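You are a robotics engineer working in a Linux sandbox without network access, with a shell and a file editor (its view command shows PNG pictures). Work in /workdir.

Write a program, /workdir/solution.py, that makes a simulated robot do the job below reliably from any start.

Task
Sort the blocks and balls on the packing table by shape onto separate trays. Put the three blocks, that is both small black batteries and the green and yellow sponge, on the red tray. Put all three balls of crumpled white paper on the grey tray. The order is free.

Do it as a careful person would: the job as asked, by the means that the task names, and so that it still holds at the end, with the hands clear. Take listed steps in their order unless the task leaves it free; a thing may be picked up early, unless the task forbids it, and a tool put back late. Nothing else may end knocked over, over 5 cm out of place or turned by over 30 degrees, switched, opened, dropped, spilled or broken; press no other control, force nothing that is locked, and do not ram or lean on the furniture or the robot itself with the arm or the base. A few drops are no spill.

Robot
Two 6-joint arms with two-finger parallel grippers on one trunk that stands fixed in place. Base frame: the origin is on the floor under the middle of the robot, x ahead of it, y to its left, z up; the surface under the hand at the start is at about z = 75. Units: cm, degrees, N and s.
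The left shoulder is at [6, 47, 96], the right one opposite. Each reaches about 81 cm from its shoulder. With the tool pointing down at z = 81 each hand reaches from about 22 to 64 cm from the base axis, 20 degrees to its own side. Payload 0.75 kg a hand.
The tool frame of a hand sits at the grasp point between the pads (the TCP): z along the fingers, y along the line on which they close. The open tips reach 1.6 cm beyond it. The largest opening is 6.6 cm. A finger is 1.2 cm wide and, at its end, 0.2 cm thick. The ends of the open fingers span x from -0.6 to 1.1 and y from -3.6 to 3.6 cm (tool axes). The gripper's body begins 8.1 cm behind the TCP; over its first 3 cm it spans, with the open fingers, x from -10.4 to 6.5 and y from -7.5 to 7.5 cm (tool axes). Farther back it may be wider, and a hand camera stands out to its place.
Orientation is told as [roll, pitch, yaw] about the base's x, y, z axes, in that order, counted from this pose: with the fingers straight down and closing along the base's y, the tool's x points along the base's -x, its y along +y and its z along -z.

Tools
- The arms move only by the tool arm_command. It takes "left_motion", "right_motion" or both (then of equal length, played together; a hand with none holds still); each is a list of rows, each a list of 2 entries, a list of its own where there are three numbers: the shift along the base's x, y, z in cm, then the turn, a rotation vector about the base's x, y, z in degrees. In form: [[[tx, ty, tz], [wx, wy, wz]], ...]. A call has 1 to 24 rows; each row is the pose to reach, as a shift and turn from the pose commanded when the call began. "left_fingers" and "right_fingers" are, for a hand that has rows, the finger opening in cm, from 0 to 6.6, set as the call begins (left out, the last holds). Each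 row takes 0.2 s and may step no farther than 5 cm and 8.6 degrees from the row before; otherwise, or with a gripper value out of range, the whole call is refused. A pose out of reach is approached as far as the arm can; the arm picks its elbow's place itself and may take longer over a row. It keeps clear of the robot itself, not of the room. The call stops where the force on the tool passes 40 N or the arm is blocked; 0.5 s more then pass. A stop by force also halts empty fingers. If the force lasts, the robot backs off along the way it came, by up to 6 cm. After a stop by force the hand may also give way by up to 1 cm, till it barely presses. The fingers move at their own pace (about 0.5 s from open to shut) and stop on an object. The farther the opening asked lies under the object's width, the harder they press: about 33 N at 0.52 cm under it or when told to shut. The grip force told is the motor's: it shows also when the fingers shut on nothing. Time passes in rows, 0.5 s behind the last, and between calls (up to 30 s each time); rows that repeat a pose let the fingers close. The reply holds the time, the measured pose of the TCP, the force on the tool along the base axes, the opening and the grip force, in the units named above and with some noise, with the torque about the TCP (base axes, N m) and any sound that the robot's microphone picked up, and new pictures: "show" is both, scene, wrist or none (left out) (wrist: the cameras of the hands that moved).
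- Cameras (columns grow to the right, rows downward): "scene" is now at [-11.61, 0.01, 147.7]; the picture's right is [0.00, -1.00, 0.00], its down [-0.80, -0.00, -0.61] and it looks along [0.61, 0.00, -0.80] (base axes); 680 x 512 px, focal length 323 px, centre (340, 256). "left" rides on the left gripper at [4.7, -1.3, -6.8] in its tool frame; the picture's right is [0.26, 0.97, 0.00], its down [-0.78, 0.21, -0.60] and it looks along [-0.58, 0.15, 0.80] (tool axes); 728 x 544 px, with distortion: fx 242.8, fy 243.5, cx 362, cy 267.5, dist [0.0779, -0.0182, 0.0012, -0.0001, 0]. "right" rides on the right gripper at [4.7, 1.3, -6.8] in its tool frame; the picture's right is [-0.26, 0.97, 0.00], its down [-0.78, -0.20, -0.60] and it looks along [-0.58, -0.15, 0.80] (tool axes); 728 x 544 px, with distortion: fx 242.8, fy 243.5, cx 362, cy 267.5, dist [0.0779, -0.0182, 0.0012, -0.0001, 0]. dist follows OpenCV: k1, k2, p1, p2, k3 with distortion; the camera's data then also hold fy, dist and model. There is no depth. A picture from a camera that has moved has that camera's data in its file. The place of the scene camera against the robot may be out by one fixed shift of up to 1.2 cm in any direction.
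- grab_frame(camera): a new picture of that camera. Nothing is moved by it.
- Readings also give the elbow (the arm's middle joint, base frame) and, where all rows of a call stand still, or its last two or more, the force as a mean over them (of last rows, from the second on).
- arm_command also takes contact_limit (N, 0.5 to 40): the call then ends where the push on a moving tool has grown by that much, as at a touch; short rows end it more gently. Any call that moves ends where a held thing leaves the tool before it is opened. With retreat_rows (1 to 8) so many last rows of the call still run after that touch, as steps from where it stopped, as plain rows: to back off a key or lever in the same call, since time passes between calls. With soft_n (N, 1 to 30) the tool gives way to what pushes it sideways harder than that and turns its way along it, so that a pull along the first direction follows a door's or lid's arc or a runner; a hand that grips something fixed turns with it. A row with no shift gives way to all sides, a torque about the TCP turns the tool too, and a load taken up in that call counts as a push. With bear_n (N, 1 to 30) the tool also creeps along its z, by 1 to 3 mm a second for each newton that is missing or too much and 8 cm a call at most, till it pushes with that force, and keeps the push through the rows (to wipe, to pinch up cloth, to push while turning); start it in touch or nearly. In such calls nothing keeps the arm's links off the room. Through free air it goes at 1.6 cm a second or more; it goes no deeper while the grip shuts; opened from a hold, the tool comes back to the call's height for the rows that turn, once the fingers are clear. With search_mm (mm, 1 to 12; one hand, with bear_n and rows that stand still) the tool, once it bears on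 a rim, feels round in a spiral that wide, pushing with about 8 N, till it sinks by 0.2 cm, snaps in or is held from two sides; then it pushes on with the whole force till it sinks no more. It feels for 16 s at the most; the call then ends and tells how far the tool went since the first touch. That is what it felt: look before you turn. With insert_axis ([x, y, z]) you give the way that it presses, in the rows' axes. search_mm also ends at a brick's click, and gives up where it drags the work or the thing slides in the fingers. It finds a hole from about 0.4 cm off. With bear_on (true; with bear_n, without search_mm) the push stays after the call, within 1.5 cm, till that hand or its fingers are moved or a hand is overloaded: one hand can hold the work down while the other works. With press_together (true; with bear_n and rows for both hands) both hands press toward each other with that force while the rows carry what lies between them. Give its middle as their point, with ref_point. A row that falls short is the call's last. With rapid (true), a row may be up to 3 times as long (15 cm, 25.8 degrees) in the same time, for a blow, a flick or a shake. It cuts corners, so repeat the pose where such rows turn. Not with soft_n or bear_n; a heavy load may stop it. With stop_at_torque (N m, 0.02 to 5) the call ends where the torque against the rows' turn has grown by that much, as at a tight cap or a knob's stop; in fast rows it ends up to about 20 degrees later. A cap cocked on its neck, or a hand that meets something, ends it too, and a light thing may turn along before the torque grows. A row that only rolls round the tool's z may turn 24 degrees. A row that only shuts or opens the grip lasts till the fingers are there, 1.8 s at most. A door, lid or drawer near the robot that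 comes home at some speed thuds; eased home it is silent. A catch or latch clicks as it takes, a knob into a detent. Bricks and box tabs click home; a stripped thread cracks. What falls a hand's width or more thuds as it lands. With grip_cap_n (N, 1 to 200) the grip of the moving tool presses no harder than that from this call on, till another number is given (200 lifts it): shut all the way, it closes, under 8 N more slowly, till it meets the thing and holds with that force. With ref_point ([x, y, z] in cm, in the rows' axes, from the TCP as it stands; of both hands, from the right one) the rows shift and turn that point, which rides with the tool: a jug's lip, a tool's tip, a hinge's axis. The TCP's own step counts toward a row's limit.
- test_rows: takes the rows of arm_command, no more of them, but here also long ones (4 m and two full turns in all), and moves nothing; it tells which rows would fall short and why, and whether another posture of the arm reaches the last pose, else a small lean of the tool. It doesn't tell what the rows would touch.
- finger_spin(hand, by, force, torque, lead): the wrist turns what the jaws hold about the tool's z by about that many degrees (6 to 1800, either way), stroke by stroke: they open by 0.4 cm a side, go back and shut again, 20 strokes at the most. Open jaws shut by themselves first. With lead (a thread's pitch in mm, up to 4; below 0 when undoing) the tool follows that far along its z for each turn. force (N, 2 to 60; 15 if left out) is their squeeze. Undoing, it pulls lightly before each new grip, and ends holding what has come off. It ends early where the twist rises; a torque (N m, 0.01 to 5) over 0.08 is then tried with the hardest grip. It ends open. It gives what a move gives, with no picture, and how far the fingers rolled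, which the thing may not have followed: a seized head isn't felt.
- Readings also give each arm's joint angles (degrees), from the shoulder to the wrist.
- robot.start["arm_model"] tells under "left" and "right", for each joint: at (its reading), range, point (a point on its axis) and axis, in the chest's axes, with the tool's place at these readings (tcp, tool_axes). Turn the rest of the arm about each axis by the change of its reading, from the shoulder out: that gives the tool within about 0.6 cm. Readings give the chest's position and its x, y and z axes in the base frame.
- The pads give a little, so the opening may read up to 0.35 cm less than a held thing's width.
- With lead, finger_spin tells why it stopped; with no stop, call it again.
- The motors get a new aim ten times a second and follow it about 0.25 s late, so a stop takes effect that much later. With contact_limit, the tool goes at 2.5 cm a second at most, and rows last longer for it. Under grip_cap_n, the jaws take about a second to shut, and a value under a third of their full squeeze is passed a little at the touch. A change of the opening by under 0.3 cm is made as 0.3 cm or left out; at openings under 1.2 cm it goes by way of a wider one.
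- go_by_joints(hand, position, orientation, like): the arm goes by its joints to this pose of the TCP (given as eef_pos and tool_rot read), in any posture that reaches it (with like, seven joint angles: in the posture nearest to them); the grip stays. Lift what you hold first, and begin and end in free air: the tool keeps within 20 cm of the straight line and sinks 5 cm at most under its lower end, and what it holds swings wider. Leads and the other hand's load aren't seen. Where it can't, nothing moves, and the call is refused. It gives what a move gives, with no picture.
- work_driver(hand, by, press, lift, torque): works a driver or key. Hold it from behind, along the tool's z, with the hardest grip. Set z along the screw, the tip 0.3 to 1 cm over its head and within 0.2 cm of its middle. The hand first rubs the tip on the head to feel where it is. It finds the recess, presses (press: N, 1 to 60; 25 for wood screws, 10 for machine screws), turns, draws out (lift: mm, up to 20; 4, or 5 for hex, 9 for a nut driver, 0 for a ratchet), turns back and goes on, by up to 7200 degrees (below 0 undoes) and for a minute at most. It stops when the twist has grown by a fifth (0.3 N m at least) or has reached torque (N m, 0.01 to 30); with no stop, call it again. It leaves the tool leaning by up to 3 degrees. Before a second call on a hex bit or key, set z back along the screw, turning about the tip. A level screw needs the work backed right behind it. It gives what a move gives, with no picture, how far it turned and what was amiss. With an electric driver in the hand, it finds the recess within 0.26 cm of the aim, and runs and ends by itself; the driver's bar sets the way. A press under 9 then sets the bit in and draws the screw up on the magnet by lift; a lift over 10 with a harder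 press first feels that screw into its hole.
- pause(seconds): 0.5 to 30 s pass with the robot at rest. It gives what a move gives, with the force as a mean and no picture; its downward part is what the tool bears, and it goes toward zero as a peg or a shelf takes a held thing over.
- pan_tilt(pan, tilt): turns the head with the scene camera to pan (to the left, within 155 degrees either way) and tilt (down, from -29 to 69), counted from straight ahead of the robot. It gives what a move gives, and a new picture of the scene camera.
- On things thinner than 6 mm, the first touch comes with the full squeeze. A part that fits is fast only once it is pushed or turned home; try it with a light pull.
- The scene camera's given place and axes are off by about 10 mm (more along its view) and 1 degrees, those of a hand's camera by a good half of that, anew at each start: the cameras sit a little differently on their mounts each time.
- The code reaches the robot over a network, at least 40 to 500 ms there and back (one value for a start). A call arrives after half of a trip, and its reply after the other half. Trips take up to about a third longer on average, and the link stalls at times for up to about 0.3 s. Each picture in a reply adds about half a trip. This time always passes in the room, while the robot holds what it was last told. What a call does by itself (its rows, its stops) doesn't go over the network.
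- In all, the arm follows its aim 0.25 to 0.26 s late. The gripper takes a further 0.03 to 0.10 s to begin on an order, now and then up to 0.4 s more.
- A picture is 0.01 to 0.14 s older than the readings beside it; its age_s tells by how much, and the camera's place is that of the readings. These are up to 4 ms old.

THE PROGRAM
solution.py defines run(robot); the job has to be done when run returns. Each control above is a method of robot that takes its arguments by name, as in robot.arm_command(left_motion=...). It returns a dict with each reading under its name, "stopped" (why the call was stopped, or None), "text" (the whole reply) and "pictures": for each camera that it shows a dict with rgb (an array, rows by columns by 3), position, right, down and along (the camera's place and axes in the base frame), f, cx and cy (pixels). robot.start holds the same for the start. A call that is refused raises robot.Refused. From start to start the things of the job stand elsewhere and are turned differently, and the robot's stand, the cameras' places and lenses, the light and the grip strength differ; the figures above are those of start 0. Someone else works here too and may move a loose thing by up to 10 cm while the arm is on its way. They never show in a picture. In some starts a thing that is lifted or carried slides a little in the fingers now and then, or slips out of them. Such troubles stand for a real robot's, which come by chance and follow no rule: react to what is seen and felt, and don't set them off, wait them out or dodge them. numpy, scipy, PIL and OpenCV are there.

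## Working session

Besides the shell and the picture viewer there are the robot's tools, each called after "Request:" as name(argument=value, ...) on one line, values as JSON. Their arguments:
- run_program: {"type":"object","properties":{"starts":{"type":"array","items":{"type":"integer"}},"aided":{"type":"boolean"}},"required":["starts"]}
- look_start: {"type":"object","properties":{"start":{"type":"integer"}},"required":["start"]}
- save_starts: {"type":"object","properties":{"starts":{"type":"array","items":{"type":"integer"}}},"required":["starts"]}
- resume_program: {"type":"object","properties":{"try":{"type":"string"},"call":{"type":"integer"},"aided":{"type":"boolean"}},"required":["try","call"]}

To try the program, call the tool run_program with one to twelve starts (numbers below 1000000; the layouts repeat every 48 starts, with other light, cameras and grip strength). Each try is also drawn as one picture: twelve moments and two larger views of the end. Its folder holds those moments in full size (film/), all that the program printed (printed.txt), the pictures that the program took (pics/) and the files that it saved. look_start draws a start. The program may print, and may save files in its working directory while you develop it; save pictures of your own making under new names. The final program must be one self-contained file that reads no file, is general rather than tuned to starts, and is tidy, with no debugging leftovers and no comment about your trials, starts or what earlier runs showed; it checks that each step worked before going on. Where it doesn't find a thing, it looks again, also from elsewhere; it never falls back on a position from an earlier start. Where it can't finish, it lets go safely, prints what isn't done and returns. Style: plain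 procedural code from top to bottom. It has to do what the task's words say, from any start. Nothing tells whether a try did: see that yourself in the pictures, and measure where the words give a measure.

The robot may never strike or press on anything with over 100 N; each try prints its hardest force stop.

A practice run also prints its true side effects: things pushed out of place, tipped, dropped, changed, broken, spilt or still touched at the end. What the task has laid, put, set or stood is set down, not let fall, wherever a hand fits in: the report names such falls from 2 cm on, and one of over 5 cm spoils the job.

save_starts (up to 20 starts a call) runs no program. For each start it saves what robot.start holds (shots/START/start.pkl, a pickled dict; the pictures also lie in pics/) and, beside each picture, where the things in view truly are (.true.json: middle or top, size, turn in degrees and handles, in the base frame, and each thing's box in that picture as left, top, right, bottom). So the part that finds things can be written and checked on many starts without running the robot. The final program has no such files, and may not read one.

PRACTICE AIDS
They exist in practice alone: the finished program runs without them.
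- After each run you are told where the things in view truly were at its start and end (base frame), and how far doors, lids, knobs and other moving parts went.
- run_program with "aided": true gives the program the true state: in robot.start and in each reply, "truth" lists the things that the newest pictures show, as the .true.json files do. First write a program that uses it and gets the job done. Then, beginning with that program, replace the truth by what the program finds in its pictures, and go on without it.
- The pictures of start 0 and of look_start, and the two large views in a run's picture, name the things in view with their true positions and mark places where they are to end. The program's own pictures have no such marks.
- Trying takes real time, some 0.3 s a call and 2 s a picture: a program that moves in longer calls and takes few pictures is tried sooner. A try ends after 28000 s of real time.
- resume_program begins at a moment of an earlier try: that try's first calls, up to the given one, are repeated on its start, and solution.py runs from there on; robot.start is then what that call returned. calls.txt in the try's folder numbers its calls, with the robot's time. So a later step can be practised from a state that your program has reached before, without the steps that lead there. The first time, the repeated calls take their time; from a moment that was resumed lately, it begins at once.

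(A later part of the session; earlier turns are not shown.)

```bash
cd /workdir && cat parts/d_move.py
```

```text
# ---------------------------------------------------------------- moving
# "job" holds the robot, its last readings and what has been learnt about the cameras and things.

def pose_of(reply, hand):
    """A hand's place and its axes."""
    rotation = Rotation.from_euler("xyz", reply[hand + "_tool_rot"], degrees=True).as_matrix()
    return np.array(reply[hand + "_eef_pos"], float), rotation @ DOWN


def position(job, hand):
    return pose_of(job["reply"], hand)[0]


def turn_of(job, hand):
    _, across, fingers = pose_of(job["reply"], hand)[1].T
    yaw = np.degrees(np.arctan2(-across[0], across[1]))
    return make_turn(yaw, *np.degrees(np.arcsin([fingers[:2] @ heading(yaw)[0], across[2]])))


def holds(job, hand):
    return job["grips"][hand] and job["reply"][hand + "_width"] > 1.0


def command(job, hand, rows, fingers=None, **options):
    """Plays rows and returns why they were stopped, if they were."""
    if fingers is not None:
        options[hand + "_fingers"] = float(fingers)
        job["grips"][hand] = fingers == 0
    job["reply"] = job["robot"].arm_command(**{hand + "_motion": rows}, **options)
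    return job["reply"]["stopped"]


def move(job, hand, goal, turn, step=4.0, **options):
    """Goes straight to a pose, turning the way round that the wrist allows. The rows count from
    the commanded pose, so a move by the measured error also takes up the joints' lag."""
    start, ends = position(job, hand), np.array([turn_of(job, hand), turn])
    bearings = bearing(hand, [start, goal])
    ends[:, 0] = bearings + wrap(ends[:, 0] - bearings)
    count = int(np.ceil(max(np.linalg.norm(goal - start) / step, np.linalg.norm(ends[1] - ends[0]) / min(7.0, 5 * step), 1)))
    places = np.linspace(start, goal, count + 1)
    turns = Rotation.from_matrix(tool_axes(np.linspace(*ends, count + 1)))
    for first in range(0, count, 24):
        rows = [[(places[i] - places[first]).tolist(), (turns[i] * turns[first].inv()).as_rotvec(degrees=True).tolist()]
                for i in range(first + 1, min(first + 24, count) + 1)]
        stopped = command(job, hand, rows, **options)
        if stopped:
            return stopped
    return None


def settle(job, hand, goal, turn, across, tries):
    """Nudges the hand until it reads close to the pose, above all across the fingers."""
    for _ in range(tries):
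        error = goal - position(job, hand)
        if abs(error[:2] @ heading(turn[0])[1]) < across and np.linalg.norm(error) < 0.5:
            break
        stopped = move(job, hand, goal, turn, 1.0)
        if stopped:
            return stopped
    return None


def sink(job, hand, goal, turn, way=UP):
    """Lowers the hand along a way to the goal, a centimetre at a time, unless something bears it.
    Friction hides a touch in the force alone, so a hand that stalls tells it. Returns the height left."""
    moving, stalls, held = False, 0, holds(job, hand)
    for _ in range(18):
        left = position(job, hand)[2] - goal[2]
        if left < 0.3 or holds(job, hand) != held:
            break
        asked = min(left, 1.0)
        stopped = move(job, hand, goal + (left - asked) * way / way[2], turn, 0.5)
        stalled = left - (position(job, hand)[2] - goal[2]) < 0.45 * asked
        stalls = stalls + 1 if stalled else 0
        borne = job["reply"][hand + "_wrist_force"][2] > (11 if stalled and moving else 20)
        if stopped or borne or stalls > (0 if moving and left < 1.0 else 3):
            break
        moving = moving or not stalled
    return position(job, hand)[2] - goal[2]


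def set_fingers(job, hand, opening, rows=3, **options):
    command(job, hand, [[[0, 0, 0], [0, 0, 0]]] * rows, opening, **options)


def rise(job, hand, height, step=2.0):
    """Goes straight up to a height, if below it. The first centimetres of a command only undo the friction."""
    held = holds(job, hand)
    for _ in range(3):
        climb = height - position(job, hand)[2]
        count = int(np.ceil(climb / step))
        if climb < 1 or holds(job, hand) != held:
            break
        command(job, hand, [[[0, 0, climb * (i + 1) / count], [0, 0, 0]] for i in range(count)])


def park(job, hand):
    """Takes an empty hand up and aside, out of the scene camera's view of the work. A wrist that has
    flipped over on the way is turned back."""
    goal = np.array([33.0, 52.0 * HANDS[hand], 103.0])
    for _ in range(3):
        if np.linalg.norm(goal - position(job, hand)) < 5:
            break
        rise(job, hand, CARRY_HEIGHT + 2)
        here = position(job, hand)
        if here[0] > 42:
            move(job, hand, np.array([38.0, here[1] + 8 * HANDS[hand], 95.0]), make_turn(bearing(hand, here), 5.0))
        move(job, hand, goal, make_turn(0.0, 0.0), fingers=OPEN)
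    if abs(job["reply"][hand + "_joint angles"][4]) > 90:
        job["reply"] = job["robot"].go_by_joints(hand=hand, position=goal.tolist(), orientation=[0, 0, 0],
                                                 like=job["robot"].start[hand + "_joint angles"])


# ---------------------------------------------------------------- looking

def scene_view(job):
    cam = camera_of(job["robot"].grab_frame(camera="scene")["pictures"]["scene"])
    cam["at"][:2] += job["scene_shift"]
    return add_colours(cam, 0.7)


def log_brightness(picture):
    return np.log(cv2.GaussianBlur(picture["rgb"].astype(np.float32).mean(2), (0, 0), 1.0) + 8)


def hand_view(job, hand):
    """A picture by the camera of an empty hand, with the fingers masked. The first pictures are
    averaged, which leaves the fingers sharp and tells how the camera sits."""
    picture = job["robot"].grab_frame(camera=hand)["pictures"][hand]
    (tcp, axes), opening = pose_of(job["reply"], hand), job["reply"][hand + "_width"]
    frames = job["frames"][hand]
    if len(frames) < 5 and opening > OPEN - 0.1:
        frames.append(log_brightness(picture))
        job["mount"][hand] = fit_mount(picture, tcp, axes, np.mean(frames, 0))
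    cam = camera_of(picture, job["mount"][hand])
    return add_colours(cam, 1.5, ~finger_mask(cam, tcp, axes, opening))


def look_at(job, hand, xy, height):
    """Brings a hand as near over a place as it reaches with ease, and takes a picture."""
    yaw = bearing(hand, xy)
    poses = [(at_height(xy - short * heading(yaw)[0], height), make_turn(yaw, lean))
             for short in range(0, 50, 2) for lean in (0.0, 5.0, 10.0)]
    move(job, hand, *min(poses, key=lambda pose: max(strain(hand, *pose), 0.5)))
    return hand_view(job, hand)


def near_corner(tray, side):
    return tray["at"] + np.multiply(tray["size"], [-0.5, side / 2]) @ np.array(heading(tray["yaw"]))


def align_scene(job, tray):
    """The scene camera is centimetres off. Each hand looks at its near corner of the red tray from
    close by, which tells the shift between what that camera shows and where the hands go."""
    shifts = []
    for hand, side in HANDS.items():
        look_at(job, hand, near_corner(tray, side), 99.0)
        cam, seen = look_at(job, hand, near_corner(tray, side), 91.0), tray
        for _ in range(2):
            seen = fit_tray(cam, seen, near_corner(seen, side), 10.0)
        shift = near_corner(seen, side) - near_corner(tray, side)
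        if seen["covered"] > max(40, 4 * seen["clash"]) and np.linalg.norm(shift) < 7:
            shifts.append(shift)
        park(job, hand)
    if not shifts or np.linalg.norm(shifts[0] - shifts[-1]) > 3:
        return False
    job["scene_shift"] = job["scene_shift"] + np.mean(shifts, 0)
    return True


def same_place(thing, others, within=4.0):
    """The nearest of the others, if it lies at the thing's place."""
    near = [(np.linalg.norm(other["at"] - thing["at"]), i) for i, other in enumerate(others)]
    return others[min(near)[1]] if near and min(near)[0] < within else None


def sort_out(job, trays, fixed, things):
    """Tells the things that are still to do from those that are done, and passes on what is known
    of them. A thing that was set down in its tray counts even while it can't be made out there."""
    for thing in things:
        old = same_place(thing, job["known"]) or {"tried": [], "relayed": 0, "placed": False}
        thing.update({key: old[key] for key in ("tried", "relayed", "placed")})
    for name in trays:
        unseen = [old for old in job["known"] if old["placed"] and old["tray"] == name and not same_place(old, things)]
        things = things + unseen[:max(PER_TRAY - sum(thing["tray"] == name for thing in things), 0)]
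    job["known"] = things
    view = {"trays": trays, "fixed": list(fixed), "todo": [], "done": []}
    for thing in things:
        done = tray_under(thing["at"], trays) == thing["tray"]
        view["done" if done else "todo" if len(thing["tried"]) < TRIES else "fixed"].append(thing)
    return view


def survey(job):
    """What the scene camera shows of the trays and things, or None if it finds no trays however it is turned."""
    for pan, tilt in ((None, None), (0, 46), (18, 50), (-18, 50), (0, 60)):
        if pan is not None:
            job["reply"] = job["robot"].pan_tilt(pan=pan, tilt=tilt)
        cam = scene_view(job)
        trays = find_trays(cam)
        if trays:
            fixed = fixed_boxes(trays) + find_overhangs(cam, trays["red"]) + job["blocked"]
            return sort_out(job, trays, fixed, find_things(cam, grid(12, 90, -66, 66, 0.25), trays, job["known"]))
    return None


def search(job, view):
    """Looks over the table and the trays with the hands' cameras for things that the survey missed."""
    things = list(job["known"])
    for hand, side in HANDS.items():
        places = [np.array([x, side * y]) for x, y in ((42, 42), (27, 36), (26, 18), (26, 0), (38, 0), (40, 20))]
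        for xy in places + [tray["at"] - [6, 0] for tray in view["trays"].values()]:
            cam = look_at(job, hand, xy, 97.0)
            x, y, _ = position(job, hand)
            for thing in find_things(cam, grid(x - 20, x + 25, y - 24, y + 24, 0.15), view["trays"], things):
                lacking = sum(other["tray"] == thing["tray"] and len(other.get("tried", [])) < TRIES for other in things) < PER_TRAY
                if lacking and thing["shown"] > 0.8 and not same_place(thing, things, 5.5):
                    things.append(thing)
        park(job, hand)
    return sort_out(job, view["trays"], view["fixed"], things)


def sight(job, hand, thing, trays, within):
    """The thing as the hand's camera shows it now, or None if there is none at its place."""
    cam, (x, y) = hand_view(job, hand), thing["at"]
    seen = find_things(cam, grid(x - 18, x + 18, y - 18, y + 18, 0.1), trays, [thing])
    seen = same_place(thing, [other for other in seen if other["shown"] > 0.5], within)
    if thing["kind"] == "sponge":
        guesses = [thing] + ([{**thing, **seen}] if seen and seen["kind"] == "sponge" else [])
        sponge = min((fit_sponge(cam, guess, guess["at"]) for guess in guesses), key=lambda fit: fit["clash"] - fit["covered"])
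        if sponge["covered"] > max(20, 4 * sponge["clash"]):
            return sponge
    return seen and {**thing, **seen}


# ---------------------------------------------------------------- handling

def home_in(job, view, way):
    """Brings the open fingers right over the thing by the hand's camera, first from afar, then from close by.
    Returns the thing as seen and the turn to grip it with, or None if it is not as planned."""
    hand, offset, thing, turn = way["hand"], way["offset"], way["thing"], way["grip"]
    kind, seen, afar, opening = thing["kind"], thing, None, OPEN
    move(job, hand, backed_off(grip_point(thing["at"], turn, offset), turn, LOOK_BACK) + 3 * UP, turn, fingers=OPEN)
    for _ in range(6):
        tcp = grip_point(seen["at"], turn, offset)
        lowest = placed(finger_points(opening), tcp, turn)[:, 2].min()
        back = LOOK_BACK if afar is None else (thing["top"] + 1.3 - lowest) / -tool_axes(turn)[2, 2]
        goal = backed_off(tcp, turn, back)
        if move(job, hand, goal, turn, 1.5, fingers=opening) or settle(job, hand, goal, turn, 0.4, 2):
            return None
        before, seen = seen, sight(job, hand, seen, view["trays"], 5.0 + len(thing["tried"]))
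        if seen is None or seen["kind"] != kind:
            thing.update(seen or {})
            return None
        twist = 0.0 if kind == "ball" else wrap(seen["yaw"] - turn[0], 180)
        jump = np.linalg.norm(seen["at"] - before["at"])
        if afar is not None and jump < 1.8 and abs(twist) < 12:
            # The hand's true tilt differs from its reading, so the place drifts as the hand comes nearer.
            across = heading(turn[0])[1]
            drift = np.clip((seen["at"] - afar) @ across, -0.6, 0.6) * 2.5 / (LOOK_BACK - back)
            return {**seen, "at": seen["at"] + drift * across}, turn + [twist, 0, 0]
        shift = seen["at"] - thing["at"]
        boxes = obstacles(view, thing, shift if np.linalg.norm(shift) < 2 else 0.0)
        costs, turns = grip_options(hand, offset, {**seen, "tried": thing["tried"] + [(hand, turn, -1.0)]}, boxes)
        (cost,), (best,) = match_leans(kind, costs, way["put"][1][1:2])
        if cost > TOO_COSTLY:
            return None
        if np.abs(wrap(turns[best] - turn)).max() > 20 or (afar is not None and jump > 3):
            afar = None
            rise(job, hand, CARRY_HEIGHT)
        elif afar is None:
            afar = seen["at"]
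        turn = turns[best]
        room = clearance(placed(finger_points(OPEN), grip_point(seen["at"], turn, offset), turn), boxes)
        opening = OPEN if room > 1.3 else narrow_opening(kind)
    return None


def come_down(job, hand, thing, turn):
    """Lowers the open fingers round a thing. Returns the thing if they got down."""
    tcp, slant = grip_point(thing["at"], turn, 0), -tool_axes(turn)[:, 2]
    settle(job, hand, tcp + slant * (position(job, hand)[2] - 0.3 - tcp[2]) / slant[2], turn, 0.25, 4)
    return thing if sink(job, hand, tcp, turn, slant) < 0.9 else None


def slide_in(job, hand, sponge, turn, offset):
    """The sponge barely fits between the fingers and flips if one comes down on its edge, so they go down at its
    end and slide along its sides, a step for each picture. If they drift off its line or bump its end, they back
    off and allow for that in the next run. Returns the sponge as last seen if they got round it."""
    def grip_place(offset):
        return grip_point(sponge["at"], turn, offset) + np.clip(sponge["top"] - KINDS["sponge"]["top"], -0.6, 0.7) * UP

    way = np.sign(offset)
    entry = grip_place(way * RUN_UP)
    if move(job, hand, at_height(entry[:2], position(job, hand)[2] + 1), turn, 1.5) or sink(job, hand, entry, turn) > 0.9:
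        return None
    first, aim, lead, going = sponge, 0.0, 0.0, False
    for _ in range(45):
        before, sponge = sponge, fit_sponge(hand_view(job, hand), sponge, position(job, hand)[:2])
        turned = wrap(sponge["yaw"] - before["yaw"], 180)
        turn = turn + [wrap(sponge["yaw"] - turn[0], 180), 0, 0]
        inward, left = (way * at_height(axis, 0.0) for axis in heading(turn[0]))
        ahead, aside = np.array([inward, left]) @ (grip_place(0) + aim * left - position(job, hand))
        _say("SLIDE", way, _r([ahead, aside, wrap(turn[0] - turn_of(job, hand)[0]), aim, lead, (sponge["at"] - before["at"]) @ inward[:2], sponge["top"] - position(job, hand)[2]], 2), _r([sponge["covered"], sponge["clash"]]), _true(job, hand))
        bumped = going and ahead < 5.8 and (sponge["at"] - before["at"]) @ inward[:2] > 0.35
        drifted = going and not bumped and 4.6 < ahead < 5.7 and abs(aside) > 0.22
        if sponge["clash"] > 0.3 * sponge["covered"] or abs(turned) > 20:
            break
        if ahead < (SHALLOW_GRIP if bumped else abs(offset) + 0.3):
            return sponge
        if np.linalg.norm(sponge["at"] - first["at"]) > 3.5:
            break
        going = not bumped and not drifted
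        if bumped:
            side = np.sign(4 * aside - turned)
            aim = np.clip(aim + side * max(0.18 - side * aside, 0), -0.35, 0.35)
        if not going:
            lead = np.clip(lead + 0.6 * aside, -0.4, 0.4)
        goal = grip_place(way * (max(ahead - 0.75, abs(offset) - 0.2) if going else RUN_UP - 0.5))
        goal += (aim + lead * (ahead > 5 or not going)) * left
        if move(job, hand, goal, turn, 0.6) or not going and settle(job, hand, goal, turn, 0.3, 2):
            break
    move(job, hand, position(job, hand) - 3 * inward, turn_of(job, hand), 0.6)
    return None


def take(job, view, way):
    """Gets the fingers round the thing, grips and lifts it. Returns the pose it was gripped in, or None."""
    hand, found = way["hand"], home_in(job, view, way)
    if not found:
        return None
    way["grip"] = found[1]
    seen = slide_in(job, hand, *found, way["offset"]) if way["offset"] else come_down(job, hand, *found)
    if not seen:
        return None
    set_fingers(job, hand, 0.0, 6, grip_cap_n=seen["force"])
    gripped = position(job, hand), turn_of(job, hand)
    if way["offset"]:
        way["offset"] = (seen["at"] - gripped[0][:2]) @ heading(gripped[1][0])[0]
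    if holds(job, hand):
        rise(job, hand, CARRY_HEIGHT, 1.5)
    return gripped if holds(job, hand) else None


def carry(job, hand, xy, turn, via_x):
    """Carries the held thing over a place, by way of the free table. Returns whether it got there."""
    stage = np.array([min(via_x, xy[0]), xy[1], CARRY_HEIGHT])
    for goal, step in ((stage, 3.0), (at_height(xy, CARRY_HEIGHT - 0.7), 2.0)):
        if holds(job, hand):
            move(job, hand, goal, turn, step)
    for _ in range(3):
        if not holds(job, hand) or np.linalg.norm(position(job, hand)[:2] - xy) < 1.0:
            break
        move(job, hand, goal, turn, 1.0)
    return holds(job, hand) and np.linalg.norm(position(job, hand)[:2] - xy) < 1.5


def let_go(job, hand, opening=OPEN):
    set_fingers(job, hand, min(OPEN, max(opening, job["reply"][hand + "_width"] + 1.2)))
    rise(job, hand, CARRY_HEIGHT, 1.0)


def leave_sponge(job, hand):
    """The hand slips sideways as it starts to rise, which would jam the sponge between the open fingers.
    So they open only once it has started. A jam shows when they shut again above the sponge."""
    rest, turn = position(job, hand), turn_of(job, hand)
    for _ in range(3):
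        low = position(job, hand)[2]
        for _ in range(8):
            if position(job, hand)[2] > low + 0.15:
                break
            command(job, hand, [[[0, 0, 0.7], [0, 0, 0]]])
        set_fingers(job, hand, OPEN)
        rise(job, hand, rest[2] + 3.6, 1.0)
        set_fingers(job, hand, 0.0, 6)
        if not holds(job, hand):
            return
        sink(job, hand, rest, turn)


def set_down(job, view, way, gripped):
    """Sets the held thing down at its place. If something is in the way there, the thing goes back
    to where it was taken. Returns whether it got to its place."""
    hand, thing, (xy, turn) = way["hand"], way["thing"], way["put"]
    xy, (was_at, was_turn) = short_of(xy, turn[0], way["offset"]), gripped
    rest = max(was_at[2] - TRAY_FLOOR * bool(tray_under(was_at[:2], view["trays"])), GRIP_HEIGHT) + way["floor"] + 0.1
    front = min(tray["at"][0] - tray["size"][0] / 2 for tray in view["trays"].values()) - 4
    there = carry(job, hand, xy, turn, front if way["floor"] else np.inf) and sink(job, hand, at_height(xy, rest), turn) < 1.8
    there = there and holds(job, hand)
    if holds(job, hand) and not there:
        job["blocked"].append(make_box(xy, 0.0, (0.5, 0.5), TABLE + 1))
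        rise(job, hand, CARRY_HEIGHT, 1.5)
        carry(job, hand, was_at[:2], was_turn, np.inf)
        if holds(job, hand):
            sink(job, hand, was_at, was_turn)
    if thing["kind"] == "sponge" and holds(job, hand):
        leave_sponge(job, hand)
    let_go(job, hand, narrow_opening(thing["kind"]))
    return there


def transfer(job, view, way):
    """Takes one thing to its place, and notes how that went."""
    hand, thing = way["hand"], way["thing"]
    gripped = take(job, view, way)
    if gripped and set_down(job, view, way, gripped):
        thing.update(at=way["put"][0], yaw=way["put"][1][0], tried=[], sure=4.0,
                     placed=not way["via"], relayed=thing["relayed"] + bool(way["via"]))
    else:
        thing["tried"] = thing["tried"] + [(hand, way["grip"], 3.0)]
        if job["grips"][hand]:
            let_go(job, hand, narrow_opening(thing["kind"]))
    park(job, hand)


def lacking(view):
    """Words for what each tray still lacks."""
    counts = {name: PER_TRAY - sum(thing["tray"] == name for thing in view["done"]) for name in TRAYS}
    return [f"the {name} tray lacks {count} of its {PER_TRAY} things" for name, count in counts.items() if count > 0]


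def sort_things(job):
    """Does the job. Returns words for what is left undone."""
    for hand in HANDS:
        park(job, hand)
    job["reply"] = job["robot"].pan_tilt(pan=0, tilt=54)
    for _ in range(3):
        view = survey(job)
        if view is None or align_scene(job, view["trays"]["red"]):
            break
    job["known"] = []
    for rounds_left in range(ROUNDS, -1, -1):
        view = survey(job)
        if view is None:
            return ["the trays were not found"]
        if lacking(view) and not view["todo"]:
            view = search(job, view)
        way = rounds_left and view["todo"] and plan(view)
        if not way:
            return lacking(view)
        transfer(job, view, way)


def run(robot):
    job = {"robot": robot, "reply": robot.start, "grips": dict.fromkeys(HANDS, False),
           "scene_shift": np.zeros(2), "mount": dict.fromkeys(HANDS, np.zeros(6)), "known": [], "blocked": [],
           "frames": {hand: [log_brightness(robot.start["pictures"][hand])] for hand in HANDS}}
    try:
        undone = sort_things(job)
    except robot.Refused as refusal:
        undone = [f"the robot refused a move ({refusal})"]
        for hand in HANDS:
            if holds(job, hand):
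                sink(job, hand, at_height(position(job, hand)[:2], GRIP_HEIGHT), turn_of(job, hand))
                let_go(job, hand)
            park(job, hand)
    print("Not done: " + "; ".join(undone) if undone else "Done: the blocks are on the red tray, the balls on the grey tray.")
```

```bash
cd /workdir && cat parts/b_see.py
```

```text
# ---------------------------------------------------------------- seeing

def heading(yaw):
    """Unit vectors along and across a yaw (or an array of them)."""
    cos, sin = np.cos(np.radians(yaw)), np.sin(np.radians(yaw))
    return np.stack([cos, sin], -1), np.stack([-sin, cos], -1)


def make_box(at, yaw, size, top):
    """Trays, things and obstacles are all boxes that stand on the table."""
    return {"at": np.array(at, float), "yaw": yaw, "size": size, "top": top, "round": 0.0}


def box_distance(points, box):
    """Signed distance of points (..., 2) from a box's outline."""
    offset = points - box["at"]
    along, across = (np.abs(offset[..., 0] * axis[..., 0] + offset[..., 1] * axis[..., 1]) - size / 2 + box["round"]
                     for axis, size in zip(heading(box["yaw"]), box["size"]))
    outside = np.hypot(np.maximum(along, 0), np.maximum(across, 0))
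    return outside + np.minimum(np.maximum(along, across), 0) - box["round"]


def box_corners(middle, yaw, size, heights):
    along, across = heading(yaw)
    return np.array([[*(middle + i * size[0] / 2 * along + j * size[1] / 2 * across), z]
                     for i in (-1, 1) for j in (-1, 1) for z in heights])


def grid(x0, x1, y0, y1, cell):
    return np.stack(np.meshgrid(np.arange(x0, x1, cell), np.arange(y0, y1, cell), indexing="ij"), -1)


def at_height(xy, z):
    return np.concatenate([xy, np.full(np.shape(xy)[:-1] + (1,), z)], -1)


def disc(radius):
    return cv2.getStructuringElement(cv2.MORPH_ELLIPSE, (2 * int(round(radius)) + 1,) * 2)


def morph(mask, operation, kernel):
    return cv2.morphologyEx(mask.astype(np.uint8), operation, kernel) > 0


def top_view(cam, image, cells, z):
    """The image as it falls on the cells at height z; zero where they are out of view."""
    pixels = project(cam, at_height(cells, z)).astype(np.float32)
    return cv2.remap(image.astype(np.float32), pixels, None, cv2.INTER_LINEAR)


def add_colours(cam, blur, clear=None):
    """Adds to a camera its clear pixels and three log-colour planes, counted from the wood of
    the table so that light and colour cast drop out: warm (red against blue), green and light."""
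    rgb = cv2.GaussianBlur(cam["rgb"].astype(np.float32), (0, 0), blur) + 0.7
    red, green, blue = np.log(rgb).transpose(2, 0, 1)
    colours = np.dstack([red - blue, green - (red + blue) / 2, np.log(rgb.mean(2))])
    cam["clear"] = np.ones(red.shape, bool) if clear is None else clear
    table = grid(22, 62, -55, 45, 0.5)
    seen = top_view(cam, colours, table, TABLE)[top_view(cam, cam["clear"], table, TABLE) > 0.99]
    wood = seen[(seen[:, 0] > 0.25) & (np.abs(seen[:, 1] - 0.1) < 0.14)]
    cam["colours"] = colours - (np.median(wood, 0) if len(wood) > 30 else [0.56, 0.11, 4.4])
    return cam


def cell_size(cells):
    return cells[1, 0, 0] - cells[0, 0, 0]


def on_level(cam, points, level):
    """Where the camera's rays through the points meet a level."""
    return cam["at"][:2] + (points[:, :2] - cam["at"][:2]) * (cam["at"][2] - level) / (cam["at"][2] - points[:, 2:])


def cover(cam, cells, level, points):
    """How far each cell of a top view lies within the outline of a convex body, from 0 to 1."""
    corners = (on_level(cam, points, level) - cells[0, 0])[:, ::-1] / cell_size(cells)
    hull = cv2.convexHull(np.clip(corners * 16, -1e6, 1e6).astype(np.int32))
    return cv2.fillConvexPoly(np.zeros(cells.shape[:2], np.uint8), hull, 255, cv2.LINE_AA, 4) / np.float32(255)


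def body_of(thing):
    """Points of a tray's or thing's body, or of its upper layer if it has one, and of its upper face."""
    at, yaw, top = thing["at"], thing["yaw"], thing["top"]
    if thing["round"] < 2:
        return [box_corners(at, yaw, thing["size"], z) for z in ([top - thing.get("layer", top - TABLE), top], [top])]
    turn, rise = np.meshgrid(np.radians(np.arange(0, 360, 20)), np.radians([-25, 0, 25, 50, 75]))
    ring = np.c_[(np.cos(turn) * np.cos(rise)).ravel(), (np.sin(turn) * np.cos(rise)).ravel()]
    points = np.c_[at + (ring * thing["size"] / 2) @ np.array(heading(yaw)),
                   TABLE + (top - TABLE) * (1 + np.sin(rise).ravel()) / 2]
    return points, points


def fit_body(cam, cells, level, thing, own, ground, stiffness, walls, afloat=False):
    """Shifts and turns a tray or thing, and if afloat also lifts it, until it covers the cells of its own colour and
    none of the ground. Cells that are neither may hide it. walls tells how much these two count on its walls,
    which may mirror the ground. Returns it with the areas that speak for and against it."""
    cell, lever = cell_size(cells), np.radians(thing["size"][0] / 2)
    masks = [cv2.GaussianBlur(mask.astype(np.float32), (0, 0), 0.3 / cell) * cell ** 2 for mask in (own, ground)]

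    def changed(change):
        return {**thing, "at": thing["at"] + change[:2], "yaw": thing["yaw"] + change[2] / lever,
                "top": thing["top"] + change[3:].sum()}

    def areas(change):
        body, face = (cover(cam, cells, level, points) for points in body_of(changed(change)))
        return [share * np.vdot(mask, body) + (1 - share) * np.vdot(mask, face) for mask, share in zip(masks, walls)]

    def misfit(change):
        covered, clash = areas(change)
        return clash - covered + stiffness * np.linalg.norm(change)

    change = np.zeros(3 + afloat)
    for reach in (2.0, -0.6):
        simplex = change + reach * np.eye(len(change) + 1, len(change), -1)
        change = minimize(misfit, change, method="Nelder-Mead",
                          options={"initial_simplex": simplex, "xatol": 0.02, "fatol": 0.02}).x
    covered, clash = areas(change)
    return {**changed(change), "covered": covered, "clash": clash + masks[0].sum() - covered}


def tray_colour(colours, name):
    warm, green, light = np.moveaxis(colours, -1, 0)
    if name == "red":
        return (green < -0.23) & (warm > -0.1) & (light > -2.5)
    return (warm < -0.42) & (warm > -0.8) & (np.abs(green + 0.08) < 0.08) & (light > -0.9)


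def wood_colour(colours):
    warm, green, light = np.moveaxis(colours, -1, 0)
    return (warm > -0.22) & (np.abs(green) < 0.12) & (light > -1.2)


def fit_sponge(cam, sponge, near):
    """Follows the sponge from where it was last seen, mainly by its part near a place. Its apparent size tells
    its height against the hand. Green against red tells its top from the wood, in gloss and shadow too."""
    (x, y), level = sponge["at"], sponge["top"]
    cells = grid(x - 9, x + 9, y - 9, y + 9, 0.06)
    warm, green, light = np.moveaxis(top_view(cam, cam["colours"], cells, level), -1, 0)
    weight = (top_view(cam, cam["clear"], cells, level) > 0.99) * np.where(light > -2.8, 1, 0.4)
    weight /= 1 + (np.linalg.norm(cells - near, axis=-1) / 6) ** 4
    own = (green - warm / 2 > 0.26) & (green > -0.025)
    return fit_body(cam, cells, level, {**sponge, "layer": 0.8}, own * weight, ~own * weight, 0.02, (1, 1), afloat=True)


def fit_tray(cam, tray, near, radius):
    """Fits a tray to what a camera shows of it, mainly within a radius of a place."""
    (x, y), level = tray["at"], tray["top"]
    cells = grid(x - 28, x + 26, y - 22, y + 22, 0.2)
    colours = top_view(cam, cam["colours"], cells, level)
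    clear = top_view(cam, cam["clear"], cells, level) > 0.99
    weight = clear / (1 + (np.linalg.norm(cells - near, axis=-1) / radius) ** 4)
    own, ground = tray_colour(colours, tray["name"]) & clear, wood_colour(colours)
    depth = -box_distance(cells, tray)
    if tray["name"] == "red":
        ground |= tray_colour(colours, "grey") & (depth < 3) & (colours[..., 2] < 0.4)
    else:
        if (own & (depth > 3)).any():
            own &= colours[..., 2] < np.median(colours[own & (depth > 3), 2]) + 0.25
        own = morph(own, cv2.MORPH_OPEN, disc(2))
        ground |= (np.abs(colours[..., 1] + 0.03) > 0.2) & (colours[..., 2] > -1.2) & (depth < 3)
    return fit_body(cam, cells, level, tray, own * weight, ground * weight, 0.3, (0.7, 0.7))


def find_trays(cam):
    """Both trays, or None. Each is the patch of its colour and size that stands out best from what
    lies around it; the grey one is sought beside the red one, away from the grey scale."""
    cell, trays = 0.5, {}
    cells = grid(15, 105, -65, 65, cell)
    for name, tray in TRAYS.items():
        mask = tray_colour(top_view(cam, cam["colours"], cells, tray["top"]), name).astype(float)
        size = np.array(tray["size"]) / cell
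        inside, around = (ndimage.uniform_filter(mask, window.astype(int)) for window in (size, size + 8))
        score = inside * size.prod() * 2.5 - around * (size + 8).prod() * 1.5
        if trays:
            score[np.linalg.norm(cells - trays["red"]["at"], axis=-1) > 38] = -np.inf
        best = np.unravel_index(score.argmax(), score.shape)
        if inside[best] < 0.5:
            return None
        trays[name] = fit_tray(cam, {"name": name, "at": cells[best], "yaw": 0.0, **tray},
                               cells[best] - [tray["size"][0] / 2, 0], 18.0)
    return trays


def separate(mask, cell):
    """The blobs of a mask, with those that touch at a waist taken apart."""
    labels, count = ndimage.label(mask)
    for label in range(1, count + 1):
        blob = labels == label
        if blob.sum() * cell ** 2 < 6:
            continue
        depth = ndimage.distance_transform_edt(blob) * cell
        for waist in (0.8, 1.1, 1.4, 1.7, 2.0, 2.3):
            cores, number = ndimage.label(depth > waist)
            deep = [i for i in range(1, number + 1) if depth[cores == i].max() > max(waist + 0.3, 1.5)]
            if len(deep) > 1:
                nearest = np.argmin([ndimage.distance_transform_edt(cores != i) for i in deep], 0)
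                yield from (blob & (nearest == i) for i in range(len(deep)))
                break
        else:
            yield blob


def measure(points):
    """Middle, yaw, length and width of a set of points, taken across its narrowest way."""
    hull = cv2.convexHull(points.astype(np.float32))[:, 0].astype(float)
    yaws = np.arange(-90, 90, 0.5)
    yaw = yaws[np.ptp(hull @ heading(yaws)[1].T, axis=0).argmin()]
    axes = np.array(heading(yaw))
    local = hull @ axes.T
    return (local.max(0) + local.min(0)) / 2 @ axes, yaw, *np.ptp(local, axis=0)


def identify(cam, cells, level, blob, colours, ground, kinds, known):
    """Which of the kinds a blob of the top view shows, and where it lies; None if it has no thing's size.
    Shape and colour decide, and so does what is known to lie there, as far as that was sure."""
    cell = cell_size(cells)
    middle, yaw, length, width = measure(cells[blob])
    area = blob.sum() * cell ** 2
    if not (20 if "sponge" in kinds else 10) < area < 100 or length > 14 or width > 11:
        return None
    crop = tuple(slice(max(int(i.min() - 4 / cell), 0), int(i.max() + 4 / cell)) for i in np.nonzero(blob))
    cells, blob, colours, ground = cells[crop], blob[crop], colours[crop], ground[crop]
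    core = morph(blob, cv2.MORPH_ERODE, disc(0.4 / cell))
    around = morph(blob, cv2.MORPH_DILATE, disc(3 / cell)) & ~morph(blob, cv2.MORPH_DILATE, disc(1 / cell)) & ground
    _, green, light = np.median(colours[core], 0)
    blackness = -200 * (green + 0.085) - 6 * (light - (np.median(colours[around, 2]) if around.any() else 0))
    fits = [fit_body(cam, cells, level, {"kind": kind, "at": middle, "yaw": yaw, **KINDS[kind]}, blob, ground, 0.1, (1, 0))
            for kind in kinds]
    scores = np.array([blackness * (fit["kind"] == "battery") - 16.5 * fit["clash"] / area
                       + sum(old["sure"] for old in known
                             if old["kind"] == fit["kind"] and np.linalg.norm(old["at"] - middle) < 3.5)
                       for fit in fits])
    ranked = np.sort(np.r_[scores, scores.max() - 4])
    best = fits[scores.argmax()]
    body = cover(cam, cells, level, body_of(best)[0])
    return {**best, "sure": ranked[-1] - ranked[-2], "shown": (body * (blob | ground)).sum() / max(body.sum(), 1)}


def find_things(cam, cells, trays, known=()):
    """The things that a camera shows within the cells."""
    cell, level = cell_size(cells), 78.0
    colours = top_view(cam, cam["colours"], cells, level)
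    warm, green, light = np.moveaxis(colours, -1, 0)
    deck = box_corners(np.array([DECK_EDGE - 15, cam["at"][1]]), 0.0, (30, 200), [TABLE, DECK_TOP])
    clear = (top_view(cam, cam["clear"], cells, level) > 0.99) & (cover(cam, cells, level, deck) == 0)
    spongy = clear & (green > 0.13) & (light > -1.6)
    plain = clear & (warm < -0.25) & ~spongy
    # The grey tray, and whatever else is plain and wider than any thing, is furniture.
    # Things on it or beside it stand out by their brightness.
    grey = trays["grey"]
    furniture = ndimage.distance_transform_edt(ndimage.binary_fill_holes(plain)) * cell > 4.3
    furniture = (ndimage.distance_transform_edt(~furniture) * cell < 5.3) & furniture.any()
    furniture |= cover(cam, cells, level, box_corners(grey["at"], grey["yaw"], np.add(grey["size"], 2), [TABLE, level])) > 0
    shade = np.clip(128 + 40 * np.where(clear, light, 0), 0, 255).astype(np.uint8)
    base = np.maximum(cv2.medianBlur(shade, 2 * int(8 / cell) + 1), ndimage.grey_opening(shade, int(7 / cell)))
    contrast = (shade - base.astype(float)) / 40
    plain &= ~furniture | (contrast > 0.18) | (contrast < -1.2)
    things = []
    for mask, kinds in ((spongy, ["sponge"]), (plain, ["battery", "long ball", "ball"])):
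        solid = ndimage.binary_fill_holes(morph(mask, cv2.MORPH_CLOSE, disc(0.25 / cell)))
        for blob in separate(morph(solid, cv2.MORPH_OPEN, disc(0.7 / cell)), cell):
            place = cells[blob].mean(0)
            distinct = tray_under(place, trays) and (mask is spongy or np.percentile(np.abs(contrast[blob]), 80) > 0.38)
            if in_work_area(place, trays) and (furniture[blob].mean() < 0.6 or distinct):
                things.append(identify(cam, cells, level, blob, colours, clear & ~solid, kinds, known))
    return [thing for thing in things if thing]


def tray_under(xy, trays):
    """The name of the tray that a place lies in, or None."""
    return next((name for name, tray in trays.items() if box_distance(xy, tray) < -1.5), None)


def in_work_area(xy, trays):
    """Whether a place is in a tray or on the free table before the trays and the stock beside them."""
    fronts = [tray["at"][0] - tray["size"][0] / 2 for tray in trays.values()]
    front = fronts[1] if xy[1] > trays["grey"]["at"][1] - 10 else max(fronts)
    return (DECK_EDGE < xy[0] < front + 0.5 and abs(xy[1]) < 58) or tray_under(xy, trays) is not None


def find_overhangs(cam, tray):
    """Boxes round whatever reaches over the tray's rim from outside."""
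    cell, z = 0.4, tray["top"] + 0.8
    x, y = tray["at"]
    cells = grid(x - 24, x + 24, y - 22, y + 22, cell)
    warm, _, light = np.moveaxis(top_view(cam, cam["colours"], cells, z), -1, 0)
    depth = -box_distance(cells, tray)
    labels, count = ndimage.label(morph((warm < -0.2) & (light > 0.55) & (depth > -4), cv2.MORPH_OPEN, disc(1)))
    boxes = []
    for blob in (labels == i for i in range(1, count + 1)):
        if depth[blob].max() > 0.8 and depth[blob].min() < -3 and blob.sum() * cell ** 2 > 40:
            middle, yaw, length, width = measure(cells[blob])
            boxes.append(make_box(middle, yaw, (length, width), z + 0.2))
    return boxes
```

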